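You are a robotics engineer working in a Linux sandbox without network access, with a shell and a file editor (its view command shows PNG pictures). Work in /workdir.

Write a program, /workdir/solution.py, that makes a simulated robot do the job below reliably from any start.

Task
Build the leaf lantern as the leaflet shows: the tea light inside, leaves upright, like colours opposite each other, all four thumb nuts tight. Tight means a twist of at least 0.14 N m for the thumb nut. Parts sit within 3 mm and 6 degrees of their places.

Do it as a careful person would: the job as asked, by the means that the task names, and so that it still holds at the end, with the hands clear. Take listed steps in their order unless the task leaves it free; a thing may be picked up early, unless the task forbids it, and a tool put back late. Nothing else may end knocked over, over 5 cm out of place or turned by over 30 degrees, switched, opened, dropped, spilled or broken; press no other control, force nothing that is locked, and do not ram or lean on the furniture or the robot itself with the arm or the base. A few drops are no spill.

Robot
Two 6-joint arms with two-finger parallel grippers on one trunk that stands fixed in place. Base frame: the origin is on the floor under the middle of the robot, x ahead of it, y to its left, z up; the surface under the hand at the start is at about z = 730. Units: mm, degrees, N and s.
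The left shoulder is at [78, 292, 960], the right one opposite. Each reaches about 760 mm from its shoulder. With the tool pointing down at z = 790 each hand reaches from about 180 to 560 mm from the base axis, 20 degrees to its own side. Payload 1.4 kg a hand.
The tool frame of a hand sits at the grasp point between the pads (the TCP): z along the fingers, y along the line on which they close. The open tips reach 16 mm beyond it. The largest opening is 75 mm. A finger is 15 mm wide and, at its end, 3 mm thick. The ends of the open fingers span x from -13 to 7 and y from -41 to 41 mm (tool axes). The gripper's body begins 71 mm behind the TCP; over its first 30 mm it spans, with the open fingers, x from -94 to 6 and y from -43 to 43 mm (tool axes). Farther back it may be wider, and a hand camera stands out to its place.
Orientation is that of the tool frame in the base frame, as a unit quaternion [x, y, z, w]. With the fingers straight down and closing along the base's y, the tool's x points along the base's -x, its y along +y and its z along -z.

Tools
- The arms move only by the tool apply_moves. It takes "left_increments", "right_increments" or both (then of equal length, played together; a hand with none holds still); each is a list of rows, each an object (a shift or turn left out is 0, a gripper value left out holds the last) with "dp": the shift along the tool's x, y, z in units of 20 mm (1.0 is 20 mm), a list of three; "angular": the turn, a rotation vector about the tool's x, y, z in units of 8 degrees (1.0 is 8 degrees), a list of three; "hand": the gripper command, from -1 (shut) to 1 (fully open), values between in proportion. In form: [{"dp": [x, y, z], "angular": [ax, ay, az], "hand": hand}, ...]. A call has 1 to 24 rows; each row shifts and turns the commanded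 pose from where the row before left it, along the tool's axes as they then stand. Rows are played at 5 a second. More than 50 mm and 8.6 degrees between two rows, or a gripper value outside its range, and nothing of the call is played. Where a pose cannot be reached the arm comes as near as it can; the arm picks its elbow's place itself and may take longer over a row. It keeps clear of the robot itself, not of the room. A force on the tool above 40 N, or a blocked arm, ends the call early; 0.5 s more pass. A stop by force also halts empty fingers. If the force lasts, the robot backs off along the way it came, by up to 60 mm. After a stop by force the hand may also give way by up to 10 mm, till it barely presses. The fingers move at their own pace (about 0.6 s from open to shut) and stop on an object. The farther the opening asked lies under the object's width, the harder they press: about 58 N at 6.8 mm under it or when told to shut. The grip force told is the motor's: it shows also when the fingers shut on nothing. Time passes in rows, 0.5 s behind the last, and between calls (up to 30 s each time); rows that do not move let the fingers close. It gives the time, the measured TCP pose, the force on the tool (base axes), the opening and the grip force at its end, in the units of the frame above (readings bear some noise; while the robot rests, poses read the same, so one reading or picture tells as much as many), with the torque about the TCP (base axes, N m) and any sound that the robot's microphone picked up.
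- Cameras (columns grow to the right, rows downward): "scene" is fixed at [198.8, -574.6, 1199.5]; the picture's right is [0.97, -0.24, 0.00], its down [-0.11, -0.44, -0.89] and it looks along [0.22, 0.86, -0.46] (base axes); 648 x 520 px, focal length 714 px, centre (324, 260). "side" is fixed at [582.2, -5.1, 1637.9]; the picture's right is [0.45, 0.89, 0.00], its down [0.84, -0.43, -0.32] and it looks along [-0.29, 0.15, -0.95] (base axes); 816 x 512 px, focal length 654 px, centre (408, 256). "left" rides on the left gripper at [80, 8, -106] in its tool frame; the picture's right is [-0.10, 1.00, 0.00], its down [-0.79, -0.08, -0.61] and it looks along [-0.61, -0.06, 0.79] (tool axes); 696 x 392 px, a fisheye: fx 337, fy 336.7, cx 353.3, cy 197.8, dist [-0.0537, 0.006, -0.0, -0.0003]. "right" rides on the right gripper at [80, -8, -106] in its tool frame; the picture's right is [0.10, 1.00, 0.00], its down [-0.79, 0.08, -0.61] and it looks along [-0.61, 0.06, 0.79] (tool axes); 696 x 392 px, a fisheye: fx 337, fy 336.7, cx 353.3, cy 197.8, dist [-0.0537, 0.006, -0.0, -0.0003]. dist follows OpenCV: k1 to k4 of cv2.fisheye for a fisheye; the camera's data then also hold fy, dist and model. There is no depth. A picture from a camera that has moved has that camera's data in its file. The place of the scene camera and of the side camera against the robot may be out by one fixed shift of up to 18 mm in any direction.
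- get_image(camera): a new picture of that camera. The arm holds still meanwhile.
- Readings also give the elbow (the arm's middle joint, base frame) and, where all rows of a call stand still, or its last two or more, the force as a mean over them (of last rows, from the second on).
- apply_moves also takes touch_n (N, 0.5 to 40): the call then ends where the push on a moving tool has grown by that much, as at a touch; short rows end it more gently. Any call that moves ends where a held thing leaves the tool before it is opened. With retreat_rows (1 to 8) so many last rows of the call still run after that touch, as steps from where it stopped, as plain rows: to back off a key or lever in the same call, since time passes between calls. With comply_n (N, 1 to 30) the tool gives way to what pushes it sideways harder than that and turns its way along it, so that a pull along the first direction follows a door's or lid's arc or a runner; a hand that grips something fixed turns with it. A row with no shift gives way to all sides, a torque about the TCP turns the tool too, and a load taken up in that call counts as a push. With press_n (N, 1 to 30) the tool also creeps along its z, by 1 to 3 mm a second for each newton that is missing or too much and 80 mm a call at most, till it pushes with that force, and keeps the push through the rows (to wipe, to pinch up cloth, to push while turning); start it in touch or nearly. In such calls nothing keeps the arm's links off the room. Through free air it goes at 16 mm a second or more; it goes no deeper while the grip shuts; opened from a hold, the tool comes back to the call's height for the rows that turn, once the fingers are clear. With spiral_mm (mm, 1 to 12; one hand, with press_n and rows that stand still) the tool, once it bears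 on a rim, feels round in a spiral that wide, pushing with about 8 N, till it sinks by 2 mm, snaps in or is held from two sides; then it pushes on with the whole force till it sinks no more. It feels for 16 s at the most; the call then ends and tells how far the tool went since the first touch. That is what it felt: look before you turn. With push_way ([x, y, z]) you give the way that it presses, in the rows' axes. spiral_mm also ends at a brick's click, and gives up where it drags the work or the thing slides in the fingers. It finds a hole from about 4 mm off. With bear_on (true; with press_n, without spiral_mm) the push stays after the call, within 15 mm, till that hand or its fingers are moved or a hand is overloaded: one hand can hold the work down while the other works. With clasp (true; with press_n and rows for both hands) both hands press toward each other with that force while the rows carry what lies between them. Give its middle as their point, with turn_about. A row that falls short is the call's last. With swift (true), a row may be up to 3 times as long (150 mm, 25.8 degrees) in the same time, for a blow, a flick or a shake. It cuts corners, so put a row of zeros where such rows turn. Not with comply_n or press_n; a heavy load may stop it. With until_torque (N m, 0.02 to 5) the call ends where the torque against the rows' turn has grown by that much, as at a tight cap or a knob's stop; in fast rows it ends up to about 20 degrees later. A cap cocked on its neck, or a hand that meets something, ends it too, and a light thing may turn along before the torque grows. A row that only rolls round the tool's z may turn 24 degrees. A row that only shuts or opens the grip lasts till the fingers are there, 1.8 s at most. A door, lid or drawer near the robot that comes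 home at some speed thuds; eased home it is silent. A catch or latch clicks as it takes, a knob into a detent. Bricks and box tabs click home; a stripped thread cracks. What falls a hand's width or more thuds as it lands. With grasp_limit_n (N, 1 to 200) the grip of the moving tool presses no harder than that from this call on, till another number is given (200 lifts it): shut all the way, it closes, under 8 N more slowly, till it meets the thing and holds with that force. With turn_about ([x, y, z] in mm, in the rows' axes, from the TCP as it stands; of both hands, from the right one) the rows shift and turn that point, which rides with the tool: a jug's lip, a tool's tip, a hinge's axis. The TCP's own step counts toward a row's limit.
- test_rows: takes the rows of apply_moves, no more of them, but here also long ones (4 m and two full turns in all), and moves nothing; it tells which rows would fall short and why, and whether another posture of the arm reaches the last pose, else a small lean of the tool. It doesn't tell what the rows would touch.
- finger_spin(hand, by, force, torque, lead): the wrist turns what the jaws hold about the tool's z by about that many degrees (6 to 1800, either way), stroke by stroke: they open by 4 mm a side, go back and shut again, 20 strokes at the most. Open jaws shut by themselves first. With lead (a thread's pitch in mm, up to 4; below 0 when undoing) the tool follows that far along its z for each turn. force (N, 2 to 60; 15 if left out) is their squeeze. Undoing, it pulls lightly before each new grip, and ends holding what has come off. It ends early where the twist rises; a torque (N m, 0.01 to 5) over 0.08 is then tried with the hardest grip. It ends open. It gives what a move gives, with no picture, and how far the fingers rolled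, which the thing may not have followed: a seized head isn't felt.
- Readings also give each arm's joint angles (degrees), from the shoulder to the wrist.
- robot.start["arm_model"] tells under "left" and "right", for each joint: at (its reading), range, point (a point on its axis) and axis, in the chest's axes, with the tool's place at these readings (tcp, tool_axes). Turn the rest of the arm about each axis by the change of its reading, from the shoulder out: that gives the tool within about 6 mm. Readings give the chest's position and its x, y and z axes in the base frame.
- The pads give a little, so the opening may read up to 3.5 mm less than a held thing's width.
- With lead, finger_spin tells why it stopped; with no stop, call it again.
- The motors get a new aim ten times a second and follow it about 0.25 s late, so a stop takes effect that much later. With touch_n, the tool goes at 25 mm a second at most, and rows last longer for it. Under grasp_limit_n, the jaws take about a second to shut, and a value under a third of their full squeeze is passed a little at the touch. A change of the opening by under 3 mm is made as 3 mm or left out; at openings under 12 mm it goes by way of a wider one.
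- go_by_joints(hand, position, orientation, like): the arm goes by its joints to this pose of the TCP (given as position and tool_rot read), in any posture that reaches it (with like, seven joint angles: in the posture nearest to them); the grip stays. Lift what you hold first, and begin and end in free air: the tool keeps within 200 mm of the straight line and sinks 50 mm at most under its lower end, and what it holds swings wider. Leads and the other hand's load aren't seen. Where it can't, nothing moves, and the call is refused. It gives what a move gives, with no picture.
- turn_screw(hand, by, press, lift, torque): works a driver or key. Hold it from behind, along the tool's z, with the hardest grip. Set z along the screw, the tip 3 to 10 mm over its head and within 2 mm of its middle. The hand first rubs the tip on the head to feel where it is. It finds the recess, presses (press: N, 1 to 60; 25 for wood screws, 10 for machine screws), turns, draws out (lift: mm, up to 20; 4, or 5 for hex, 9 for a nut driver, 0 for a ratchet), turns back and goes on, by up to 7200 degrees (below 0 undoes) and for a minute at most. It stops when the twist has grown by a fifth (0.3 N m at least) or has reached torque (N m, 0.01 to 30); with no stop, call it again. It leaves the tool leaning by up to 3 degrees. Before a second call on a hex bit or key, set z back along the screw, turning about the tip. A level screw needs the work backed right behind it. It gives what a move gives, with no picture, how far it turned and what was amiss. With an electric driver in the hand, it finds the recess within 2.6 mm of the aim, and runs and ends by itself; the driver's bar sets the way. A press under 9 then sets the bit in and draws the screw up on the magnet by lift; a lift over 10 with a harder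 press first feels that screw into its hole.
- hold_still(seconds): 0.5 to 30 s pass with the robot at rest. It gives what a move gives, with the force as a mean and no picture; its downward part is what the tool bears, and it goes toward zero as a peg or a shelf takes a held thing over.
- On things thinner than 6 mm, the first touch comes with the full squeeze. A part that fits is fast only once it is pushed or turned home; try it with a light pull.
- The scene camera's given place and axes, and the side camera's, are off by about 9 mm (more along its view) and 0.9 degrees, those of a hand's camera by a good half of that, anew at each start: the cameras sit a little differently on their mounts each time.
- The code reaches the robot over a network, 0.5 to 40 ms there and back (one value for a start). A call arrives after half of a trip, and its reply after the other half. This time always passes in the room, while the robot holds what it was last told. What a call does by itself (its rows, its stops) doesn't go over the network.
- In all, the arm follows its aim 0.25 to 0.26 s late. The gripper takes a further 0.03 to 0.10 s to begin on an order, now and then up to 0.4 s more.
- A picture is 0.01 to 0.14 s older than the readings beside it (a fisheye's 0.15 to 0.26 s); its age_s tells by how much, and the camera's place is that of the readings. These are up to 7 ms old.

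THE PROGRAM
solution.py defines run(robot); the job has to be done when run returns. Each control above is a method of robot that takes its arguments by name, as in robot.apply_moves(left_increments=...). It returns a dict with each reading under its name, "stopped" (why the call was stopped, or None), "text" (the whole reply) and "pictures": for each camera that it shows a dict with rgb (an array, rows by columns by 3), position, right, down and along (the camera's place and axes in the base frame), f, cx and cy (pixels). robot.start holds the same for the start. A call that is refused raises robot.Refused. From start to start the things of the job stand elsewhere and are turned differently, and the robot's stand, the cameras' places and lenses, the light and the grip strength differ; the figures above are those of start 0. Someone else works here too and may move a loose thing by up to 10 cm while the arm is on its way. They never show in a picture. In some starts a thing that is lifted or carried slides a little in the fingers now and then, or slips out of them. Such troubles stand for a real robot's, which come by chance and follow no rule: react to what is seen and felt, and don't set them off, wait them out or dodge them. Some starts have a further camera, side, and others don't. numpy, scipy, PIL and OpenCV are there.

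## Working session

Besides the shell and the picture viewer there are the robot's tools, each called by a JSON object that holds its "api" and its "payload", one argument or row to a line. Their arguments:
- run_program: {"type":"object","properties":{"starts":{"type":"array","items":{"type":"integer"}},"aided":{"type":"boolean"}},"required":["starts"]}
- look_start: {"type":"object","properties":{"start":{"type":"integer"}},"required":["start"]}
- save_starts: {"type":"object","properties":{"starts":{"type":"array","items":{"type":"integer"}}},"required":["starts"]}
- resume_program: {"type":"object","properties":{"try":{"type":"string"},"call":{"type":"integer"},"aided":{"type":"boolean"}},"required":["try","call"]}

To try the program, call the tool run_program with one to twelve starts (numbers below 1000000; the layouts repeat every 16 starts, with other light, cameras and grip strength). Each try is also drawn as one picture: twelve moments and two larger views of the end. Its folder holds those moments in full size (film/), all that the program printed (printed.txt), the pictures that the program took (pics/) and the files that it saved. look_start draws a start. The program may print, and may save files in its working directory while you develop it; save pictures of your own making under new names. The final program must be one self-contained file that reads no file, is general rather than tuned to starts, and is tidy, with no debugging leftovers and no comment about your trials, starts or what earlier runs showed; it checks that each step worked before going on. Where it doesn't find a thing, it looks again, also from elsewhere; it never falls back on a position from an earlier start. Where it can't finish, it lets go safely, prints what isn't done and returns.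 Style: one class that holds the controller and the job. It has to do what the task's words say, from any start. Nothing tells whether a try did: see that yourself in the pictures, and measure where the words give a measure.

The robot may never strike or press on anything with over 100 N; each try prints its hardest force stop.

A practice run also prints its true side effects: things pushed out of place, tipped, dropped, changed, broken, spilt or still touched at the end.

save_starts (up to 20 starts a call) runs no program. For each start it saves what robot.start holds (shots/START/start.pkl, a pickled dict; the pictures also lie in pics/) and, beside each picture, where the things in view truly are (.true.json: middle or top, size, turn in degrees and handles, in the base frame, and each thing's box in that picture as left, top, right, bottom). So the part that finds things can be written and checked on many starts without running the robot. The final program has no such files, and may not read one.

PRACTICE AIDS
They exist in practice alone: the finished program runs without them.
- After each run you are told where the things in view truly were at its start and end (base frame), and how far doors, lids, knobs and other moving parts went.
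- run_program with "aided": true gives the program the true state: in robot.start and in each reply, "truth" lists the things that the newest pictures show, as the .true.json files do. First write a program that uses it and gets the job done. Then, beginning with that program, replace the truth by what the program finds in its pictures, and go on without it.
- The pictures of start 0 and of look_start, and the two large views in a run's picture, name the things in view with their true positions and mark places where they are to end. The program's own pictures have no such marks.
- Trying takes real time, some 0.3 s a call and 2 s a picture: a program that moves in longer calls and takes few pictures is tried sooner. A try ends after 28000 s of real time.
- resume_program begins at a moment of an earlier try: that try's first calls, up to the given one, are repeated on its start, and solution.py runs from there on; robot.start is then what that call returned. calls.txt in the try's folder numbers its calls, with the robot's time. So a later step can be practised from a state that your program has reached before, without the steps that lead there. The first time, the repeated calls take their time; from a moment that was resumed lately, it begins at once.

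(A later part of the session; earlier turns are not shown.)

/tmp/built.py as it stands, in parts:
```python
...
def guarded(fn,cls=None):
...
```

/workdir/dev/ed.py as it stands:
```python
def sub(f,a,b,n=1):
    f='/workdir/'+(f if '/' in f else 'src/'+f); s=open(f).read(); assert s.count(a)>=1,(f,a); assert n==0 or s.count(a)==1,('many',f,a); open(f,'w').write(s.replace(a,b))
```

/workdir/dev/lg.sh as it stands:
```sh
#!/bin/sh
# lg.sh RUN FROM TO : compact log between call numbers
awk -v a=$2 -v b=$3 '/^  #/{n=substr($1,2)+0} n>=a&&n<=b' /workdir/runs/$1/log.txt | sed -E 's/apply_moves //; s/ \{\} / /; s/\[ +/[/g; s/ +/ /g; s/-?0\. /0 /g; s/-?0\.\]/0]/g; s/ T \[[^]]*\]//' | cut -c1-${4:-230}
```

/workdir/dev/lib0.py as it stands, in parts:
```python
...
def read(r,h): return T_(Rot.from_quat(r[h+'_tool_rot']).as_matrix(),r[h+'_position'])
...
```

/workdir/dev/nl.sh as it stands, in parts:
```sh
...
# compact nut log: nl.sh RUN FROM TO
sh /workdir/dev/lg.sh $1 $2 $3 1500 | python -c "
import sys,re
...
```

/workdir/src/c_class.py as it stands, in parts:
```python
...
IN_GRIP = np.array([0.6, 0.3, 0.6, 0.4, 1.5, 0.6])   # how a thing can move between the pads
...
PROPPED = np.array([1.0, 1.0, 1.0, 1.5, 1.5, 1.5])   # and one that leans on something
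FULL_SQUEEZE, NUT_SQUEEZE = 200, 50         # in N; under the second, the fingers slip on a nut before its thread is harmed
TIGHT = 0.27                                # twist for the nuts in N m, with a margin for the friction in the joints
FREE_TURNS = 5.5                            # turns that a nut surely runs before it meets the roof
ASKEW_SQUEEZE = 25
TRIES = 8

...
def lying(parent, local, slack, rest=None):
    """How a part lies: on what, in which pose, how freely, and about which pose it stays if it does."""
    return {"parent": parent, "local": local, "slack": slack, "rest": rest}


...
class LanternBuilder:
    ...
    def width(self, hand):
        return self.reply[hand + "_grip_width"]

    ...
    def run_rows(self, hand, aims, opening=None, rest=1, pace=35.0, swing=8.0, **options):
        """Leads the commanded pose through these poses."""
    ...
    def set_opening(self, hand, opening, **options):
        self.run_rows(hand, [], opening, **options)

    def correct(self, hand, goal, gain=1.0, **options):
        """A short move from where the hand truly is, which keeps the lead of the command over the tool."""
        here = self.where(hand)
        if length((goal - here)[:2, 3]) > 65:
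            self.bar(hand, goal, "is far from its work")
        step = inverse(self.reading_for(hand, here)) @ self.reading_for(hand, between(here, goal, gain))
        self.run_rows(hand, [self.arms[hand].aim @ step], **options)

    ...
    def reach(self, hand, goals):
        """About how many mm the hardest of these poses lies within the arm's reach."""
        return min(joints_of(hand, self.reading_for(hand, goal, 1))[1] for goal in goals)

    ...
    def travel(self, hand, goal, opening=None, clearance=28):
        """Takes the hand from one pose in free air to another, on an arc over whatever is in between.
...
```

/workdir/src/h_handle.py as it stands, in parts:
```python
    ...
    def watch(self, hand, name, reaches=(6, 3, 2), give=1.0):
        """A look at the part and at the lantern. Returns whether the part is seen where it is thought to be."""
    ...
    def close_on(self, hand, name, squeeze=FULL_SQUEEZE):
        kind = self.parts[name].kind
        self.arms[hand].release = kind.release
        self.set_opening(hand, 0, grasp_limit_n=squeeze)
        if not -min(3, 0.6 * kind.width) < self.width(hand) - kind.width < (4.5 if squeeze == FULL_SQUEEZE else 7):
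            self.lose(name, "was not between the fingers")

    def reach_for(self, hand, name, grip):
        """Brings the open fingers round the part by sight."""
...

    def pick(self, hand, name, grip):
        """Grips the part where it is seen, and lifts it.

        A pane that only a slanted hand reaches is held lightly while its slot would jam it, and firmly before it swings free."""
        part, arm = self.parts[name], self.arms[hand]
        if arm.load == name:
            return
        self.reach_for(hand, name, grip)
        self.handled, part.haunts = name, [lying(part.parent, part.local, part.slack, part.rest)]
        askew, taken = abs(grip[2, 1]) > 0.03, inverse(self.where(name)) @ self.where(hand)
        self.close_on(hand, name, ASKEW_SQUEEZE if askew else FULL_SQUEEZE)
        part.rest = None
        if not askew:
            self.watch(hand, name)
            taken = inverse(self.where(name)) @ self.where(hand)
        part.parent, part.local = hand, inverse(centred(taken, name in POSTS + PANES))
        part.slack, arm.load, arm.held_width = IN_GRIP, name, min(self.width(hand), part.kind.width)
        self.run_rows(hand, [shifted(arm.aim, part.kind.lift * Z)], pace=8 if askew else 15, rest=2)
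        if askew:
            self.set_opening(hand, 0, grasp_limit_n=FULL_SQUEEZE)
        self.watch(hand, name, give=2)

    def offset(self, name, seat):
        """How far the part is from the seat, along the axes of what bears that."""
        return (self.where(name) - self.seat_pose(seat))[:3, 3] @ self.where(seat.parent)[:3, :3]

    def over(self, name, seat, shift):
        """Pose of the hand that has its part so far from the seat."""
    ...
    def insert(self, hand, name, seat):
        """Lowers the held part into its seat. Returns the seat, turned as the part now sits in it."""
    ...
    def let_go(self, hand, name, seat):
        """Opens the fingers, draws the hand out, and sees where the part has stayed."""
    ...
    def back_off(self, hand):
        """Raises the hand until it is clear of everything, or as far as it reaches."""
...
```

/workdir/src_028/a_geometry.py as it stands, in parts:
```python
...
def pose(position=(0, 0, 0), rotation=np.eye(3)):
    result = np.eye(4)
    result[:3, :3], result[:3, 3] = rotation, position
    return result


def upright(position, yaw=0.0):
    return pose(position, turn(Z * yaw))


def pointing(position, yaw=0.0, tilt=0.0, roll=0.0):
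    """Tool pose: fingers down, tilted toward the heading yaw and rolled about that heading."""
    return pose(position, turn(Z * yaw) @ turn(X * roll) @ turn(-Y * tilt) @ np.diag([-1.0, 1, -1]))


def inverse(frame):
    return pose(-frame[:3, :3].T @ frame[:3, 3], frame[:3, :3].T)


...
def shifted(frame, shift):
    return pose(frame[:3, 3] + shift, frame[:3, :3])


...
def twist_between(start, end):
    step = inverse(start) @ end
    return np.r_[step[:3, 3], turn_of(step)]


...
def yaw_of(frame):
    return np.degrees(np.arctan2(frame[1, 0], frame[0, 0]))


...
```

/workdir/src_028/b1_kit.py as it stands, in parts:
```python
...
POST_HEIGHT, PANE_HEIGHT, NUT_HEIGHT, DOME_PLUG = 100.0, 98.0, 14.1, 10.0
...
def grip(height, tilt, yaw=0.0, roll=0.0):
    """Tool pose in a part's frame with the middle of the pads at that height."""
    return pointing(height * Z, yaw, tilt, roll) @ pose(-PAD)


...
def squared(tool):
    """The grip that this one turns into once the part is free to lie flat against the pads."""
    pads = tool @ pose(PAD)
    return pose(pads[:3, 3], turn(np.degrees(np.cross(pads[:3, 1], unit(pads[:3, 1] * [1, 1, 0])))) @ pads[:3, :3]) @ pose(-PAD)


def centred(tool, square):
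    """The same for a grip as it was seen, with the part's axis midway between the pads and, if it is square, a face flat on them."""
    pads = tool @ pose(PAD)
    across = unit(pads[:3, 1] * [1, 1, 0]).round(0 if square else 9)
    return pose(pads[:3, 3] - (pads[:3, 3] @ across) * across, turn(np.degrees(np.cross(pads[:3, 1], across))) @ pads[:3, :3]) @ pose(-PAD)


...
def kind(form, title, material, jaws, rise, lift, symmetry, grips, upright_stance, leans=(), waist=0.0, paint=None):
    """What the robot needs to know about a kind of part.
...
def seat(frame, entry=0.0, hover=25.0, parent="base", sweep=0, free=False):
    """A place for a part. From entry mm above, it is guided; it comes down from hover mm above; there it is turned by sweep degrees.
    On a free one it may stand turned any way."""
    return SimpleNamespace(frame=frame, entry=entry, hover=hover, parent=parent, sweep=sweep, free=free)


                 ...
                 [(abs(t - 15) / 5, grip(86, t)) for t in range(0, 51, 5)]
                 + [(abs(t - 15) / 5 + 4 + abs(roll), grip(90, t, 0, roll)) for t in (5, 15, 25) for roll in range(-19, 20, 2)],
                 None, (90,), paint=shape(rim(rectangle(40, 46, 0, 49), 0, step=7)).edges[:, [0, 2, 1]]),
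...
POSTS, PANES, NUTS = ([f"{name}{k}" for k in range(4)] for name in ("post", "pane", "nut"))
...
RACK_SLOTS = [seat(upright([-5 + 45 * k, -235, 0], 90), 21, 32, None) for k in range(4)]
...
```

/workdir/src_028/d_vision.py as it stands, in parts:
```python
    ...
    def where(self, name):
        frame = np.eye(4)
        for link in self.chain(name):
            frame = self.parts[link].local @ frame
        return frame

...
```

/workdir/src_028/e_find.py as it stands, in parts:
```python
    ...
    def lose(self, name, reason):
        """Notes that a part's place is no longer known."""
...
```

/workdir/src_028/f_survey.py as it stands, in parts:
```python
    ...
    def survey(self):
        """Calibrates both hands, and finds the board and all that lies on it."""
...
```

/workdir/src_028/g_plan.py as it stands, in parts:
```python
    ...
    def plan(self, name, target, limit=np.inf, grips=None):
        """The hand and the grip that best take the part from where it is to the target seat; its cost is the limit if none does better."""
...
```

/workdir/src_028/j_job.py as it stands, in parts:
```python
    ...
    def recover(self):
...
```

{"api": "resume_program", "payload": {
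  "try": "029_start60",
  "call": 63,
  "aided": true
}}

```text
start 60: the program ran to its end; ended at 113 s after 16 calls; force stops 0; side effects: lantern pane2 is still touched; picture: runs/031_start60/film.png
truly, at the start (base frame, mm): battery tea light middle [315.0, -1.0, 752.0], turned -65.0 degrees; grooved post middle [450.0, 287.0, 789.0], turned -90.0 degrees; lantern pane middle [494.0, -263.0, 788.0], turned -90.0 degrees; grooved post middle [450.0, 232.0, 789.0], turned -90.0 degrees; lantern pane middle [584.0, -263.0, 788.0], turned -90.0 degrees; grooved post middle [450.0, 177.0, 789.0], turned -90.0 degrees; lantern pane middle [629.0, -263.0, 788.0], turned -90.0 degrees; grooved post middle [450.0, 122.0, 789.0], turned -90.0 degrees; lantern pane middle [539.0, -263.0, 788.0], turned -90.0 degrees; lantern roof middle [633.0, 274.0, 749.0], turned 92.0 degrees; lantern dome middle [370.0, -250.0, 757.0], turned 64.0 degrees; thumb nut middle [397.0, -30.0, 746.0], turned -91.0 degrees; thumb nut middle [437.0, 9.0, 746.0], turned -136.0 degrees; thumb nut middle [455.0, 52.0, 747.0], turned -15.0 degrees; thumb nut middle [470.0, -133.0, 746.0], turned 7.0 degrees; leaf pane middle [496.0, 458.0, 739.0], turned 0.0 degrees
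truly, at the end (base frame, mm): battery tea light middle [315.0, -1.0, 752.0], turned -65.0 degrees; grooved post middle [450.0, 287.0, 789.0], turned -90.0 degrees; lantern pane middle [408.0, -149.0, 740.0], turned 176.0 degrees; grooved post middle [450.0, 232.0, 789.0], turned -90.0 degrees; lantern pane middle [584.0, -263.0, 788.0], turned -90.0 degrees; grooved post middle [450.0, 177.0, 789.0], turned -90.0 degrees; lantern pane middle [656.0, -262.0, 822.0], turned -90.0 degrees; grooved post middle [450.0, 122.0, 789.0], turned -90.0 degrees; lantern pane middle [416.0, -45.0, 752.0], turned 170.0 degrees; lantern roof middle [633.0, 274.0, 749.0], turned 92.0 degrees; lantern dome middle [370.0, -250.0, 757.0], turned 64.0 degrees; thumb nut middle [397.0, -30.0, 746.0], turned -91.0 degrees; thumb nut middle [437.0, 9.0, 746.0], turned -136.0 degrees; thumb nut middle [455.0, 52.0, 747.0], turned -15.0 degrees; thumb nut middle [470.0, -133.0, 746.0], turned 7.0 degrees; lantern base middle [555.0, -28.0, 803.0], turned -90.0 degrees
shut [621.0, -258.5, 838.7] [-3.2, -0.2, 1.4] 3.6 [[584.0, -263.0, 788.0], [627.0, -263.0, 788.0]]
0 [623.5, -259.0, 839.0] [-4.0, -1.5, 2.0] 3.6 [[584.0, -263.0, 788.0], [628.0, -263.0, 788.0]]
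1 [627.0, -259.0, 839.1] [-4.0, -0.9, 2.7] 3.7 [[584.0, -263.0, 788.0], [630.0, -263.0, 788.0]]
2 [626.4, -259.0, 842.5] [-3.8, 0.2, -0.9] 3.7 [[584.0, -263.0, 788.0], [630.0, -263.0, 790.0]]
3 [625.8, -258.7, 848.0] [-3.1, -0.5, -0.8] 3.4 [[584.0, -263.0, 788.0], [629.0, -263.0, 795.0]]
4 [628.7, -258.7, 856.3] [-4.5, -0.1, -0.9] 3.4 [[584.0, -263.0, 788.0], [631.0, -262.0, 803.0]]
5 [629.0, -259.3, 860.8] [-0.4, -0.4, -1.3] 3.2 [[584.0, -263.0, 788.0], [631.0, -262.0, 806.0]]
6 [637.1, -258.6, 873.6] [0.4, 0.1, -0.4] 2.0 [[584.0, -263.0, 788.0], [656.0, -262.0, 822.0]]
```

```bash
cd /workdir; cat > /tmp/e.py <<'E'
import sys; sys.path.insert(0,'/workdir/dev')
from ed import sub
s=open('/workdir/src/h_handle.py').read()
a=s.index('    def pick(self'); b=s.index('    def offset(self')
s=s[:a]+'''    def pick(self, hand, name, grip):
        """Grips the part where it is seen, and lifts it.

        A pane that only a slanted hand reaches would jam in its slot: it is pinched lightly and kept upright until it is out."""
        part, arm = self.parts[name], self.arms[hand]
        if arm.load == name:
            return
        self.reach_for(hand, name, grip)
        self.handled, part.haunts = name, [lying(part.parent, part.local, part.slack, part.rest)]
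        askew, frame = name in PANES and abs(grip[2, 1]) > 0.03, self.where(name)
        taken = inverse(frame) @ self.where(hand)
        self.close_on(hand, name, PINCH if askew else FULL_SQUEEZE)
        part.rest = None
        if not askew:
            self.watch(hand, name)
            taken = inverse(self.where(name)) @ self.where(hand)
        part.parent, part.local = hand, inverse(centred(taken, name in POSTS + PANES))
        part.slack, arm.load, arm.held_width = IN_GRIP, name, part.kind.width if askew else min(self.width(hand), part.kind.width)
        if askew:
            for height in (0, 0, 6, 12, 18, 26, part.kind.lift):
                self.correct(hand, upright(frame[:3, 3] + height * Z, yaw_of(frame)) @ taken)
            self.set_opening(hand, 0, grasp_limit_n=FULL_SQUEEZE)
        else:
            self.run_rows(hand, [shifted(arm.aim, part.kind.lift * Z)], pace=15, rest=2)
        self.watch(hand, name, give=2)

'''+s[b:]
s=s.replace('part.kind.width if askew else min(self.width(hand), part.kind.width)','min(self.width(hand), part.kind.width)')
open('/workdir/src/h_handle.py','w').write(s)
sub('c_class.py','ASKEW_SQUEEZE = 25\n','')
sub('c_class.py','''FULL_SQUEEZE, NUT_SQUEEZE = 200, 50         # in N; under the second, the fingers slip on a nut before its thread is harmed''','''FULL_SQUEEZE, PINCH = 200, 26               # in N
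NUT_SQUEEZE = 50                            # under this, the fingers slip on a nut before its thread is harmed''')
sub('b1_kit.py','''[(abs(t - 15) / 5 + 4 + abs(roll), grip(90, t, 0, roll)) for t in (5, 15, 25) for roll in range(-19, 20, 2)]''','''[(t / 5 + 4 + 0.8 * abs(roll), pointing((PANE_HEIGHT - 3) * Z, 0, t, roll) @ pose(-13 * Z))
                    for t in (0, 10, 20) for roll in range(-21, 22, 2) if abs(roll) > 2]''')
E
python /tmp/e.py
cat > dev/x13.py <<'E'
def job(s):
    s.survey(); rng=np.random.default_rng(int(s.reply['clock']*1000)+int(abs(s.reply['left_force'][0])*100))
    for k,name in enumerate(('pane0','pane1')):
        spot=upright([-85,-170+110*k,25],rng.uniform(-20,20))
        p=s.plan(name,seat(spot,hover=30,parent=None))
        s.pick(p.hand,name,p.grip); s.travel(p.hand,p.goal)
        s.arms[p.hand].load=None; s.set_opening(p.hand,20)
        with suppress(s.Trouble): s.lose(name,'dropped')
        s.back_off(p.hand)
    for name,slot in (('pane2',1),('pane3',0)):
        p=s.plan(name,RACK_SLOTS[slot])
        if not p.hand: print('noplan',name); continue
        print('\n',name,'roll %.0f margin %.0f'%(np.degrees(np.arcsin(p.grip[2,1])),s.reach(p.hand,[shifted(s.where(name)@p.grip,36*Z)])),end=' ')
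        try:
            s.pick(p.hand,name,p.grip); print('w',s.width(p.hand),'sup %.2f/%.2f'%(s.parts[name].support,s.parts['board'].support),twist_between(squared(p.grip),inverse(s.parts[name].local)).round(0),end=' ')
            st=s.insert(p.hand,name,RACK_SLOTS[slot]); s.let_go(p.hand,name,st); print('ok',end='')
        except s.Trouble as e:
            print('TROUBLE',s.robot.n,e,end='; '); 
            if s.arms['right'].load: return
            s.recover()
run=guarded(job)
E
sh dev/mk.sh dev/x13.py
```

```text
(no output)
```

{"api": "run_program", "payload": {
  "starts": [12,47,43,21,60,63,59,53]
}}

```text
start 12: the program ran to its end; ended at 91 s after 55 calls; force stops 0; side effects: none; picture: runs/032_start12/film.png
truly, at the start (base frame, mm): battery tea light middle [315.0, -1.0, 752.0], turned -65.0 degrees; grooved post middle [450.0, 287.0, 789.0], turned -90.0 degrees; lantern pane middle [493.0, -263.0, 788.0], turned -90.0 degrees; grooved post middle [450.0, 232.0, 789.0], turned -90.0 degrees; lantern pane middle [583.0, -263.0, 788.0], turned -90.0 degrees; grooved post middle [450.0, 177.0, 789.0], turned -90.0 degrees; lantern pane middle [628.0, -263.0, 788.0], turned -90.0 degrees; grooved post middle [450.0, 122.0, 789.0], turned -90.0 degrees; lantern pane middle [538.0, -263.0, 788.0], turned -90.0 degrees; lantern roof middle [633.0, 274.0, 749.0], turned 91.0 degrees; lantern dome middle [370.0, -250.0, 757.0], turned 64.0 degrees; thumb nut middle [397.0, -30.0, 746.0], turned -91.0 degrees; thumb nut middle [437.0, 9.0, 746.0], turned -136.0 degrees; thumb nut middle [455.0, 52.0, 747.0], turned -15.0 degrees; thumb nut middle [470.0, -133.0, 746.0], turned 7.0 degrees; leaf pane middle [496.0, 458.0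, 739.0], turned 0.0 degrees
truly, at the end (base frame, mm): battery tea light middle [315.0, -1.0, 752.0], turned -65.0 degrees; grooved post middle [450.0, 287.0, 789.0], turned -90.0 degrees; lantern pane middle [423.0, -152.0, 749.0], turned 166.0 degrees; grooved post middle [450.0, 232.0, 789.0], turned -90.0 degrees; lantern pane middle [583.0, -263.0, 788.0], turned -90.0 degrees; grooved post middle [450.0, 177.0, 789.0], turned -90.0 degrees; lantern pane middle [628.0, -263.0, 788.0], turned -90.0 degrees; grooved post middle [450.0, 122.0, 789.0], turned -90.0 degrees; lantern pane middle [506.0, -258.0, 762.0], turned -90.0 degrees; lantern roof middle [633.0, 274.0, 749.0], turned 92.0 degrees; lantern dome middle [370.0, -250.0, 757.0], turned 64.0 degrees; thumb nut middle [397.0, -30.0, 746.0], turned -91.0 degrees; thumb nut middle [437.0, 9.0, 746.0], turned -136.0 degrees; thumb nut middle [455.0, 52.0, 747.0], turned -15.0 degrees; thumb nut middle [470.0, -133.0, 746.0], turned 7.0 degrees; leaf pane middle [496.0, 458.0, 739.0], turned 0.0 degrees
survey 32; EXC 55 Trouble('the pane slipped out of the fingers')
147 s real, 32 cpu

start 47: the program ran to its end; ended at 190 s after 167 calls; force stops 0; side effects: lantern pane2 is still touched; picture: runs/032_start47/film.png
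truly, at the start (base frame, mm): battery tea light middle [335.0, -114.0, 755.0], turned 34.0 degrees; grooved post middle [450.0, 287.0, 789.0], turned -90.0 degrees; lantern pane middle [494.0, -263.0, 788.0], turned -90.0 degrees; grooved post middle [450.0, 232.0, 789.0], turned -90.0 degrees; lantern pane middle [584.0, -263.0, 788.0], turned -90.0 degrees; grooved post middle [450.0, 177.0, 789.0], turned -90.0 degrees; lantern pane middle [629.0, -263.0, 788.0], turned -90.0 degrees; grooved post middle [450.0, 122.0, 789.0], turned -90.0 degrees; lantern pane middle [539.0, -263.0, 788.0], turned -90.0 degrees; lantern roof middle [553.0, 216.0, 749.0], turned -4.0 degrees; lantern dome middle [340.0, -202.0, 757.0], turned 87.0 degrees; thumb nut middle [447.0, 53.0, 746.0], turned 48.0 degrees; thumb nut middle [504.0, 79.0, 746.0], turned -101.0 degrees; thumb nut middle [401.0, -27.0, 746.0], turned 118.0 degrees; thumb nut middle [456.0, -47.0, 747.0], turned -17.0 degrees; leaf pane middle [496.0, 458.0, 739.0], turned 0.0 degrees
truly, at the end (base frame, mm): battery tea light middle [335.0, -114.0, 755.0], turned 34.0 degrees; grooved post middle [450.0, 287.0, 789.0], turned -90.0 degrees; lantern pane middle [410.0, -147.0, 740.0], turned -175.0 degrees; grooved post middle [450.0, 232.0, 789.0], turned -90.0 degrees; lantern pane middle [540.0, -256.0, 788.0], turned -90.0 degrees; grooved post middle [450.0, 177.0, 789.0], turned -90.0 degrees; lantern pane middle [497.0, -255.0, 810.0], turned 89.0 degrees; grooved post middle [450.0, 122.0, 789.0], turned -90.0 degrees; lantern pane middle [425.0, -46.0, 755.0], turned 168.0 degrees; lantern roof middle [553.0, 216.0, 749.0], turned -4.0 degrees; lantern dome middle [340.0, -202.0, 757.0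], turned 87.0 degrees; thumb nut middle [447.0, 53.0, 746.0], turned 48.0 degrees; thumb nut middle [504.0, 79.0, 746.0], turned -101.0 degrees; thumb nut middle [401.0, -27.0, 746.0], turned 118.0 degrees; thumb nut middle [456.0, -47.0, 747.0], turned -17.0 degrees; lantern base middle [555.0, -28.0, 803.0], turned -90.0 degrees
survey 32; 
 pane2 roll 7 margin 25 w 1.9 sup 0.84/0.92 [-0.  1. -1.  0.  2.  0.] ok
 pane3 roll 17 margin 27 w 1.9 sup 0.97/1.00 [-0.  2. -1. -1. -0.  0.] ok274 s real, 38 cpu

start 43: the program ran to its end; ended at 167 s after 137 calls; force stops 0; side effects: none; picture: runs/032_start43/film.png
truly, at the start (base frame, mm): battery tea light middle [338.0, -103.0, 755.0], turned -75.0 degrees; grooved post middle [450.0, 237.0, 789.0], turned -90.0 degrees; lantern pane middle [493.0, -313.0, 788.0], turned -90.0 degrees; grooved post middle [450.0, 182.0, 789.0], turned -90.0 degrees; lantern pane middle [583.0, -313.0, 788.0], turned -90.0 degrees; grooved post middle [450.0, 127.0, 789.0], turned -90.0 degrees; lantern pane middle [628.0, -313.0, 788.0], turned -90.0 degrees; grooved post middle [450.0, 72.0, 789.0], turned -90.0 degrees; lantern pane middle [538.0, -313.0, 788.0], turned -90.0 degrees; lantern roof middle [589.0, 133.0, 749.0], turned 79.0 degrees; lantern dome middle [368.0, -420.0, 757.0], turned 42.0 degrees; thumb nut middle [535.0, 22.0, 747.0], turned 38.0 degrees; thumb nut middle [446.0, -28.0, 746.0], turned 57.0 degrees; thumb nut middle [491.0, -189.0, 746.0], turned 121.0 degrees; thumb nut middle [437.0, -128.0, 746.0], turned -28.0 degrees; leaf pane middle [496.0, 408.0, 739.0], turned 0.0 degrees
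truly, at the end (base frame, mm): battery tea light middle [338.0, -103.0, 755.0], turned -75.0 degrees; grooved post middle [450.0, 237.0, 789.0], turned -90.0 degrees; lantern pane middle [398.0, -200.0, 740.0], turned -163.0 degrees; grooved post middle [450.0, 182.0, 789.0], turned -90.0 degrees; lantern pane middle [538.0, -314.0, 788.0], turned -90.0 degrees; grooved post middle [450.0, 127.0, 789.0], turned -90.0 degrees; lantern pane middle [495.0, -312.0, 788.0], turned 90.0 degrees; grooved post middle [450.0, 72.0, 789.0], turned -90.0 degrees; lantern pane middle [429.0, -98.0, 751.0], turned 155.0 degrees; lantern roof middle [589.0, 133.0, 749.0], turned 79.0 degrees; lantern dome middle [368.0, -420.0, 757.0], turned 42.0 degrees; thumb nut middle [535.0, 22.0, 747.0], turned 38.0 degrees; thumb nut middle [446.0, -28.0, 746.0], turned 57.0 degrees; thumb nut middle [491.0, -189.0, 746.0], turned 121.0 degrees; thumb nut middle [437.0, -128.0, 746.0], turned -28.0 degrees; lantern work board middle [500.0, -78.0, 745.0], turned -90.0 degrees
survey 32; 
 pane2 roll 9 margin 26 w 2.0 sup 0.93/0.91 [-1.  1. -1. -1.  0. -0.] ok
 pane3 roll 19 margin 26 w 2.0 sup 0.88/0.93 [ 0.  2.  0. -0.  0. -0.] ok252 s real, 37 cpu

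start 21: the program ran to its end; ended at 194 s after 177 calls; force stops 0; side effects: none; picture: runs/032_start21/film.png
truly, at the start (base frame, mm): battery tea light middle [331.0, -211.0, 755.0], turned -70.0 degrees; grooved post middle [450.0, 337.0, 789.0], turned -90.0 degrees; lantern pane middle [494.0, -213.0, 788.0], turned -90.0 degrees; grooved post middle [450.0, 282.0, 789.0], turned -90.0 degrees; lantern pane middle [584.0, -213.0, 788.0], turned -90.0 degrees; grooved post middle [450.0, 227.0, 789.0], turned -90.0 degrees; lantern pane middle [629.0, -213.0, 788.0], turned -90.0 degrees; grooved post middle [450.0, 172.0, 789.0], turned -90.0 degrees; lantern pane middle [539.0, -213.0, 788.0], turned -90.0 degrees; lantern roof middle [607.0, 341.0, 749.0], turned 136.0 degrees; lantern dome middle [332.0, -73.0, 757.0], turned 172.0 degrees; thumb nut middle [469.0, 130.0, 746.0], turned -121.0 degrees; thumb nut middle [470.0, -74.0, 747.0], turned -29.0 degrees; thumb nut middle [396.0, 47.0, 746.0], turned 113.0 degrees; thumb nut middle [441.0, 76.0, 746.0], turned -83.0 degrees; leaf pane middle [496.0, 508.0, 739.0], turned 0.0 degrees
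truly, at the end (base frame, mm): battery tea light middle [331.0, -211.0, 755.0], turned -70.0 degrees; grooved post middle [450.0, 337.0, 789.0], turned -90.0 degrees; lantern pane middle [410.0, -95.0, 740.0], turned -175.0 degrees; grooved post middle [450.0, 282.0, 789.0], turned -90.0 degrees; lantern pane middle [542.0, -214.0, 788.0], turned -90.0 degrees; grooved post middle [450.0, 227.0, 789.0], turned -90.0 degrees; lantern pane middle [495.0, -212.0, 788.0], turned 90.0 degrees; grooved post middle [450.0, 172.0, 789.0], turned -90.0 degrees; lantern pane middle [399.0, 10.0, 749.0], turned -163.0 degrees; lantern roof middle [607.0, 341.0, 749.0], turned 136.0 degrees; lantern dome middle [332.0, -73.0, 757.0], turned 172.0 degrees; thumb nut middle [469.0, 130.0, 746.0], turned -121.0 degrees; thumb nut middle [470.0, -74.0, 747.0], turned -29.0 degrees; thumb nut middle [396.0, 47.0, 746.0], turned 113.0 degrees; thumb nut middle [441.0, 76.0, 746.0], turned -83.0 degrees; lantern work board middle [500.0, 22.0, 745.0], turned -90.0 degrees
survey 32; 
 pane2 roll 9 margin 29 w 2.0 sup 0.95/0.69 [-1.  1.  0. -0. -1. -0.] ok
 pane3 roll 19 margin 30 w 2.0 sup 0.91/1.00 [-0.  2. -0. -1. -1. -0.] ok291 s real, 36 cpu

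start 60: the program ran to its end; ended at 162 s after 130 calls; force stops 0; side effects: lantern pane2 is still touched; picture: runs/032_start60/film.png
truly, at the start (base frame, mm): battery tea light middle [315.0, -1.0, 752.0], turned -65.0 degrees; grooved post middle [450.0, 287.0, 789.0], turned -90.0 degrees; lantern pane middle [494.0, -263.0, 788.0], turned -90.0 degrees; grooved post middle [450.0, 232.0, 789.0], turned -90.0 degrees; lantern pane middle [584.0, -263.0, 788.0], turned -90.0 degrees; grooved post middle [450.0, 177.0, 789.0], turned -90.0 degrees; lantern pane middle [629.0, -263.0, 788.0], turned -90.0 degrees; grooved post middle [450.0, 122.0, 789.0], turned -90.0 degrees; lantern pane middle [539.0, -263.0, 788.0], turned -90.0 degrees; lantern roof middle [633.0, 274.0, 749.0], turned 92.0 degrees; lantern dome middle [370.0, -250.0, 757.0], turned 64.0 degrees; thumb nut middle [397.0, -30.0, 746.0], turned -91.0 degrees; thumb nut middle [437.0, 9.0, 746.0], turned -136.0 degrees; thumb nut middle [455.0, 52.0, 747.0], turned -15.0 degrees; thumb nut middle [470.0, -133.0, 746.0], turned 7.0 degrees; leaf pane middle [496.0, 458.0, 739.0], turned 0.0 degrees
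truly, at the end (base frame, mm): battery tea light middle [315.0, -1.0, 752.0], turned -65.0 degrees; grooved post middle [450.0, 287.0, 789.0], turned -90.0 degrees; lantern pane middle [425.0, -153.0, 749.0], turned 164.0 degrees; grooved post middle [450.0, 232.0, 789.0], turned -90.0 degrees; lantern pane middle [542.0, -262.0, 788.0], turned -90.0 degrees; grooved post middle [450.0, 177.0, 789.0], turned -90.0 degrees; lantern pane middle [495.0, -263.0, 788.0], turned 91.0 degrees; grooved post middle [450.0, 122.0, 789.0], turned -90.0 degrees; lantern pane middle [424.0, -44.0, 751.0], turned 170.0 degrees; lantern roof middle [633.0, 274.0, 749.0], turned 92.0 degrees; lantern dome middle [370.0, -250.0, 757.0], turned 64.0 degrees; thumb nut middle [397.0, -30.0, 746.0], turned -90.0 degrees; thumb nut middle [437.0, 9.0, 746.0], turned -136.0 degrees; thumb nut middle [455.0, 52.0, 747.0], turned -15.0 degrees; thumb nut middle [470.0, -133.0, 746.0], turned 7.0 degrees; lantern work board middle [500.0, -28.0, 745.0], turned -90.0 degrees
survey 32; 
 pane2 roll 9 margin 28 w 1.9 sup 0.95/0.96 [ 1.  1. -1. -0. -0. -0.] ok
 pane3 roll 19 margin 28 w 1.9 sup 0.93/0.93 [-1.  2.  0. -1.  0.  0.] TROUBLE 130 the right hand does not get the pane right down; 232 s real, 35 cpu

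start 63: the program ran to its end; ended at 91 s after 55 calls; force stops 0; side effects: none; picture: runs/032_start63/film.png
truly, at the start (base frame, mm): battery tea light middle [335.0, -114.0, 755.0], turned 34.0 degrees; grooved post middle [450.0, 287.0, 789.0], turned -90.0 degrees; lantern pane middle [494.0, -263.0, 788.0], turned -90.0 degrees; grooved post middle [450.0, 232.0, 789.0], turned -90.0 degrees; lantern pane middle [584.0, -263.0, 788.0], turned -90.0 degrees; grooved post middle [450.0, 177.0, 789.0], turned -90.0 degrees; lantern pane middle [629.0, -263.0, 788.0], turned -90.0 degrees; grooved post middle [450.0, 122.0, 789.0], turned -90.0 degrees; lantern pane middle [539.0, -263.0, 788.0], turned -90.0 degrees; lantern roof middle [553.0, 216.0, 749.0], turned -4.0 degrees; lantern dome middle [340.0, -202.0, 757.0], turned 87.0 degrees; thumb nut middle [447.0, 53.0, 746.0], turned 48.0 degrees; thumb nut middle [504.0, 79.0, 746.0], turned -101.0 degrees; thumb nut middle [401.0, -27.0, 746.0], turned 118.0 degrees; thumb nut middle [456.0, -47.0, 747.0], turned -17.0 degrees; leaf pane middle [496.0, 458.0, 739.0], turned 0.0 degrees
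truly, at the end (base frame, mm): battery tea light middle [335.0, -114.0, 755.0], turned 34.0 degrees; grooved post middle [450.0, 287.0, 789.0], turned -90.0 degrees; lantern pane middle [412.0, -146.0, 740.0], turned -178.0 degrees; grooved post middle [450.0, 232.0, 789.0], turned -90.0 degrees; lantern pane middle [584.0, -263.0, 788.0], turned -90.0 degrees; grooved post middle [450.0, 177.0, 789.0], turned -90.0 degrees; lantern pane middle [629.0, -263.0, 788.0], turned -90.0 degrees; grooved post middle [450.0, 122.0, 789.0], turned -90.0 degrees; lantern pane middle [539.0, -263.0, 788.0], turned -90.0 degrees; lantern roof middle [553.0, 216.0, 749.0], turned -4.0 degrees; lantern dome middle [340.0, -202.0, 757.0], turned 87.0 degrees; thumb nut middle [447.0, 53.0, 746.0], turned 48.0 degrees; thumb nut middle [504.0, 79.0, 746.0], turned -101.0 degrees; thumb nut middle [401.0, -27.0, 746.0], turned 118.0 degrees; thumb nut middle [456.0, -47.0, 747.0], turned -17.0 degrees; lantern base middle [555.0, -28.0, 803.0], turned -90.0 degrees
survey 32; EXC 55 Trouble('the pane slipped out of the fingers')
154 s real, 33 cpu

start 59: the program ran to its end; ended at 157 s after 121 calls; force stops 0; side effects: lantern pane2 is still touched; picture: runs/032_start59/film.png
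truly, at the start (base frame, mm): battery tea light middle [338.0, -103.0, 755.0], turned -75.0 degrees; grooved post middle [450.0, 237.0, 789.0], turned -90.0 degrees; lantern pane middle [493.0, -313.0, 788.0], turned -90.0 degrees; grooved post middle [450.0, 182.0, 789.0], turned -90.0 degrees; lantern pane middle [583.0, -313.0, 788.0], turned -90.0 degrees; grooved post middle [450.0, 127.0, 789.0], turned -90.0 degrees; lantern pane middle [628.0, -313.0, 788.0], turned -90.0 degrees; grooved post middle [450.0, 72.0, 789.0], turned -90.0 degrees; lantern pane middle [538.0, -313.0, 788.0], turned -90.0 degrees; lantern roof middle [589.0, 133.0, 749.0], turned 79.0 degrees; lantern dome middle [368.0, -420.0, 757.0], turned 42.0 degrees; thumb nut middle [535.0, 22.0, 747.0], turned 38.0 degrees; thumb nut middle [446.0, -28.0, 746.0], turned 57.0 degrees; thumb nut middle [491.0, -189.0, 746.0], turned 121.0 degrees; thumb nut middle [437.0, -128.0, 746.0], turned -28.0 degrees; leaf pane middle [496.0, 408.0, 739.0], turned 0.0 degrees
truly, at the end (base frame, mm): battery tea light middle [338.0, -103.0, 755.0], turned -75.0 degrees; grooved post middle [450.0, 237.0, 789.0], turned -90.0 degrees; lantern pane middle [424.0, -201.0, 741.0], turned 164.0 degrees; grooved post middle [450.0, 182.0, 789.0], turned -90.0 degrees; lantern pane middle [541.0, -314.0, 788.0], turned -90.0 degrees; grooved post middle [450.0, 127.0, 789.0], turned -90.0 degrees; lantern pane middle [495.0, -311.0, 788.0], turned 90.0 degrees; grooved post middle [450.0, 72.0, 789.0], turned -90.0 degrees; lantern pane middle [427.0, -100.0, 751.0], turned 160.0 degrees; lantern roof middle [589.0, 133.0, 749.0], turned 79.0 degrees; lantern dome middle [368.0, -420.0, 757.0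], turned 42.0 degrees; thumb nut middle [535.0, 22.0, 747.0], turned 38.0 degrees; thumb nut middle [446.0, -28.0, 746.0], turned 57.0 degrees; thumb nut middle [491.0, -189.0, 746.0], turned 121.0 degrees; thumb nut middle [437.0, -128.0, 746.0], turned -28.0 degrees; lantern work board middle [500.0, -78.0, 745.0], turned -90.0 degrees
survey 32; 
 pane2 roll 9 margin 25 w 1.9 sup 0.95/0.92 [ 0.  1. -1. -1. -0. -0.] ok
 pane3 roll 19 margin 26 w 1.7 sup 0.91/0.89 [ 0.  2. -1. -1.  0.  0.] TROUBLE 121 the right hand does not get the pane right down; 238 s real, 36 cpu

start 53: the program ran to its end; ended at 167 s after 130 calls; force stops 0; side effects: none; picture: runs/032_start53/film.png
truly, at the start (base frame, mm): battery tea light middle [331.0, -211.0, 755.0], turned -70.0 degrees; grooved post middle [450.0, 337.0, 789.0], turned -90.0 degrees; lantern pane middle [493.0, -213.0, 788.0], turned -90.0 degrees; grooved post middle [450.0, 282.0, 789.0], turned -90.0 degrees; lantern pane middle [583.0, -213.0, 788.0], turned -90.0 degrees; grooved post middle [450.0, 227.0, 789.0], turned -90.0 degrees; lantern pane middle [628.0, -213.0, 788.0], turned -90.0 degrees; grooved post middle [450.0, 172.0, 789.0], turned -90.0 degrees; lantern pane middle [538.0, -213.0, 788.0], turned -90.0 degrees; lantern roof middle [607.0, 341.0, 749.0], turned 135.0 degrees; lantern dome middle [332.0, -73.0, 757.0], turned 172.0 degrees; thumb nut middle [469.0, 130.0, 746.0], turned -121.0 degrees; thumb nut middle [470.0, -74.0, 747.0], turned -29.0 degrees; thumb nut middle [396.0, 47.0, 746.0], turned 113.0 degrees; thumb nut middle [441.0, 76.0, 746.0], turned -83.0 degrees; leaf pane middle [496.0, 508.0, 739.0], turned 0.0 degrees
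truly, at the end (base frame, mm): battery tea light middle [331.0, -211.0, 755.0], turned -70.0 degrees; grooved post middle [450.0, 337.0, 789.0], turned -90.0 degrees; lantern pane middle [427.0, -104.0, 749.0], turned 165.0 degrees; grooved post middle [450.0, 282.0, 789.0], turned -90.0 degrees; lantern pane middle [541.0, -214.0, 788.0], turned -90.0 degrees; grooved post middle [450.0, 227.0, 789.0], turned -90.0 degrees; lantern pane middle [497.0, -214.0, 788.0], turned 90.0 degrees; grooved post middle [450.0, 172.0, 789.0], turned -90.0 degrees; lantern pane middle [416.0, -46.0, 787.0], turned -170.0 degrees; lantern roof middle [607.0, 341.0, 749.0], turned 136.0 degrees; lantern dome middle [332.0, -73.0, 757.0], turned 172.0 degrees; thumb nut middle [469.0, 130.0, 746.0], turned -121.0 degrees; thumb nut middle [470.0, -74.0, 747.0], turned -29.0 degrees; thumb nut middle [396.0, 47.0, 746.0], turned 113.0 degrees; thumb nut middle [441.0, 76.0, 746.0], turned -83.0 degrees; lantern work board middle [500.0, 22.0, 745.0], turned -90.0 degrees
survey 32; 
 pane2 roll 9 margin 30 w 1.9 sup 0.89/0.98 [ 0.  1.  0. -0. -1.  0.] ok
 pane3 roll 19 margin 30 w 1.9 sup 0.76/0.81 [-1.  2. -1. -1.  2.  0.] ok247 s real, 36 cpu
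```

```bash
cd /workdir; for s in 12 63; do sh dev/lg.sh 032_start$s 51 55 200 | grep -v 'Trace\|File\|\^\|^ *[a-z.]*[=(]' | head -9; done; grep -n "offset\|>> insert\|>> let_go" runs/032_start47/log.txt | tail -12 | cut -c1-100;  sh dev/lg.sh 032_start60 118 130 170
```

```text
 #51 right 1 {'grasp_limit_n': 200} t 87.0 w 2.2 F [-1.4, -0.5, 0.3] 
 look [('right', 52)] board 0.97 right [0.45 -0.07 -0.21 0.03 0.02 0.07] | pane1 0.71/72 [0.14 -0.37 0 0 0 0.4 ] | base 0.77/27 [0.25 -0.01 0 0 0 0.1 ]
 #53 right 5 t 88.6 w 2.2 F [0.1, 1.0, -1.3] 
 look [('right', 54)] board 0.95 right [0.1 0.23 0.31 -0.05 0.04 -0.03] | pane1 0.82/88 [0.4 0.21 0.44 0.22 -0.13 0.04] | base 0.86/54 [0.2 -0.09 0 0 0 -0.2 ]
>> travel right <[-86.78 -60.36 117.76] z[0.25 0.05 -0.97] yaw -169>
 #55 right 22 t 91.0 w 0.0 F [0.5, 0.6, -0.4] stopped in row 4 (right hand): the held thing left the tool; the commanded pose is now the measured one 
>> lose pane1 slipped out of the fingers
 try: fn(s)
 self.run_rows(hand, aims + [aim], opening)
 #51 right 3 t 88.3 w 23.2 F [-0.6, 0.5, 0.1] 
 look [('right', 52)] board 0.91 right [-0.34 0.31 0.16 -0.09 0.05 -0.06] | pane1 0.74/101 [0.36 0.16 0 -0.04 0 -0.19] | base 0.72/72 [-0.08 0.26 0 0 0 -0.11]
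 #53 right 1 {'grasp_limit_n': 200} t 89.2 w 2.0 F [0.2, 0.1, 1.3] 
 look [('right', 54)] board 1.00 right [-0.14 -0.22 0 0.04 -0.02 -0.04] | pane1 0.67/72 [0.23 -0.24 0 0.48 0 0.43] | base 0.93/31 [0.74 -0.39 0 0 0 0.24]
 #55 right 5 t 90.6 w 0.0 F [0.0, -0.1, -0.2] stopped in row 5 (right hand): the held thing left the tool; the commanded pose is now the measured one 
>> lose pane1 slipped out of the fingers
 try: fn(s)
 self.run_rows(hand, [shifted(arm.aim, part.kind.lift * Z)], pace=15, rest=2)
 try: return super().run_rows(hand,aims,*a,**k)
212:<< offset pane3 [-1.87  3.26 21.02] 0.0s
215:<< offset pane3 [-1.87  1.87 16.16] 0.0s
216:<< offset pane3 [-1.87  1.87 16.16] 0.0s
217:<< offset pane3 [-1.87  1.87 16.16] 0.0s
218:<< offset pane3 [-1.87  1.87 16.16] 0.0s
219:<< offset pane3 [-1.87  1.87 16.16] 0.0s
222:<< offset pane3 [-0.26  0.96 12.43] 0.0s
223:<< offset pane3 [-0.26  0.96 12.43] 0.0s
229:<< offset pane3 [  3.43 -18.16  -4.4 ] 0.0s
230:<< offset pane3 [  3.43 -18.16  -4.4 ] 0.0s
231:<< offset pane3 [  3.43 -18.16  -4.4 ] 0.0s
232:>> let_go right pane3 seat<[  -5. -235.    0.] z[0. 0. 1.] yaw -90>
 #118 right 2 t 154.5 w 1.9 F [1.7, 1.3, 2.1] 
 #119 right 2 t 155.4 w 1.9 F [-1.3, -0.7, 0.2] 
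 look [('right', 120)] board 0.98 right [0.37 -0.42 -0.03 0.08 0 0.05] | pane3 0.86/43 [0.05 0.11 0 0.06 -0.03 0.01] | base 0.93/80 [-0.14 0.2 0 0 0 -0.05]
 #121 right 2 t 156.4 w 1.9 F [0.6, -0.1, 0.7] 
 look [('right', 122)] board 0.98 right [0.33 0.03 0.21 -0.03 0.05 0.01] | pane3 0.93/43 [-0.06 0.15 0.01 0.1 0.03 -0.08] | base 0.94/78 [0 0.34 0 0 0 0 ]
<< offset pane3 [-0.4 -0.85 22.95] 0.0s
 #123 right 4 t 157.8 w 1.9 F [0.2, 0.9, 0.5] 
 look [('right', 124)] board 0.99 right [0.04 0.05 -0.03 -0.02 0.02 -0.01] | pane3 0.95/43 [0.05 0.38 0.01 0.22 -0.03 -0.02] | base 0.95/75 [0.01 -0.18 0 0 0 -0.03]
<< offset pane3 [-0.35 -1.1 15.82] 0.0s
<< offset pane3 [-0.35 -1.1 15.82] 0.0s
<< offset pane3 [-0.35 -1.1 15.82] 0.0s
<< offset pane3 [-0.35 -1.1 15.82] 0.0s
<< offset pane3 [-0.35 -1.1 15.82] 0.0s
 #125 right 3 t 159.1 w 1.9 F [-0.9, -0.5, 0.1] 
 look [('right', 126)] board 0.99 right [-0.11 0.19 -0.26 -0.03 -0.02 -0.02] | pane3 0.95/43 [0.11 0.23 0.03 0.1 -0.04 0.06] | base 0.93/65 [-0.1 -0.28 0 0 0 0.09]
<< offset pane3 [0.04 -0.16 5.4 ] 0.0s
<< offset pane3 [0.04 -0.16 5.4 ] 0.0s
 #127 right 4 t 160.4 w 1.9 F [0.4, 0.6, 6.5] 
 look [('right', 128)] board 1.00 right [-0.7 0.03 -0.41 0.02 0 -0.11] | pane3 0.91/43 [0.14 -0.8 -0.01 -0.48 -0.06 -0.01] | base 0.92/63 [0.24 0.05 0 0 0 0.01]
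<< offset pane3 [0.52 -0.1 2.6 ] 0.0s
<< offset pane3 [0.52 -0.1 2.6 ] 0.0s
 #129 right 3 t 161.7 w 1.9 F [0.8, 1.4, 12.8] 
 look [('right', 130)] board 1.00 right [-0.43 -0.23 -0.74 0.08 -0.05 -0.04] | pane3 0.95/43 [-0.13 -0.7 -0.01 -0.41 0.07 0.07] | base 0.94/64 [0.07 -0.14 0 0 0 -0.14]
<< offset pane3 [0.07 0.07 2.25] 0.0s
<< offset pane3 [0.07 0.07 2.25] 0.0s
>> bar right <[-5.1 -234.25 107.51] z[-0.02 0 -1. ] yaw -90> does not get the pane right down
```

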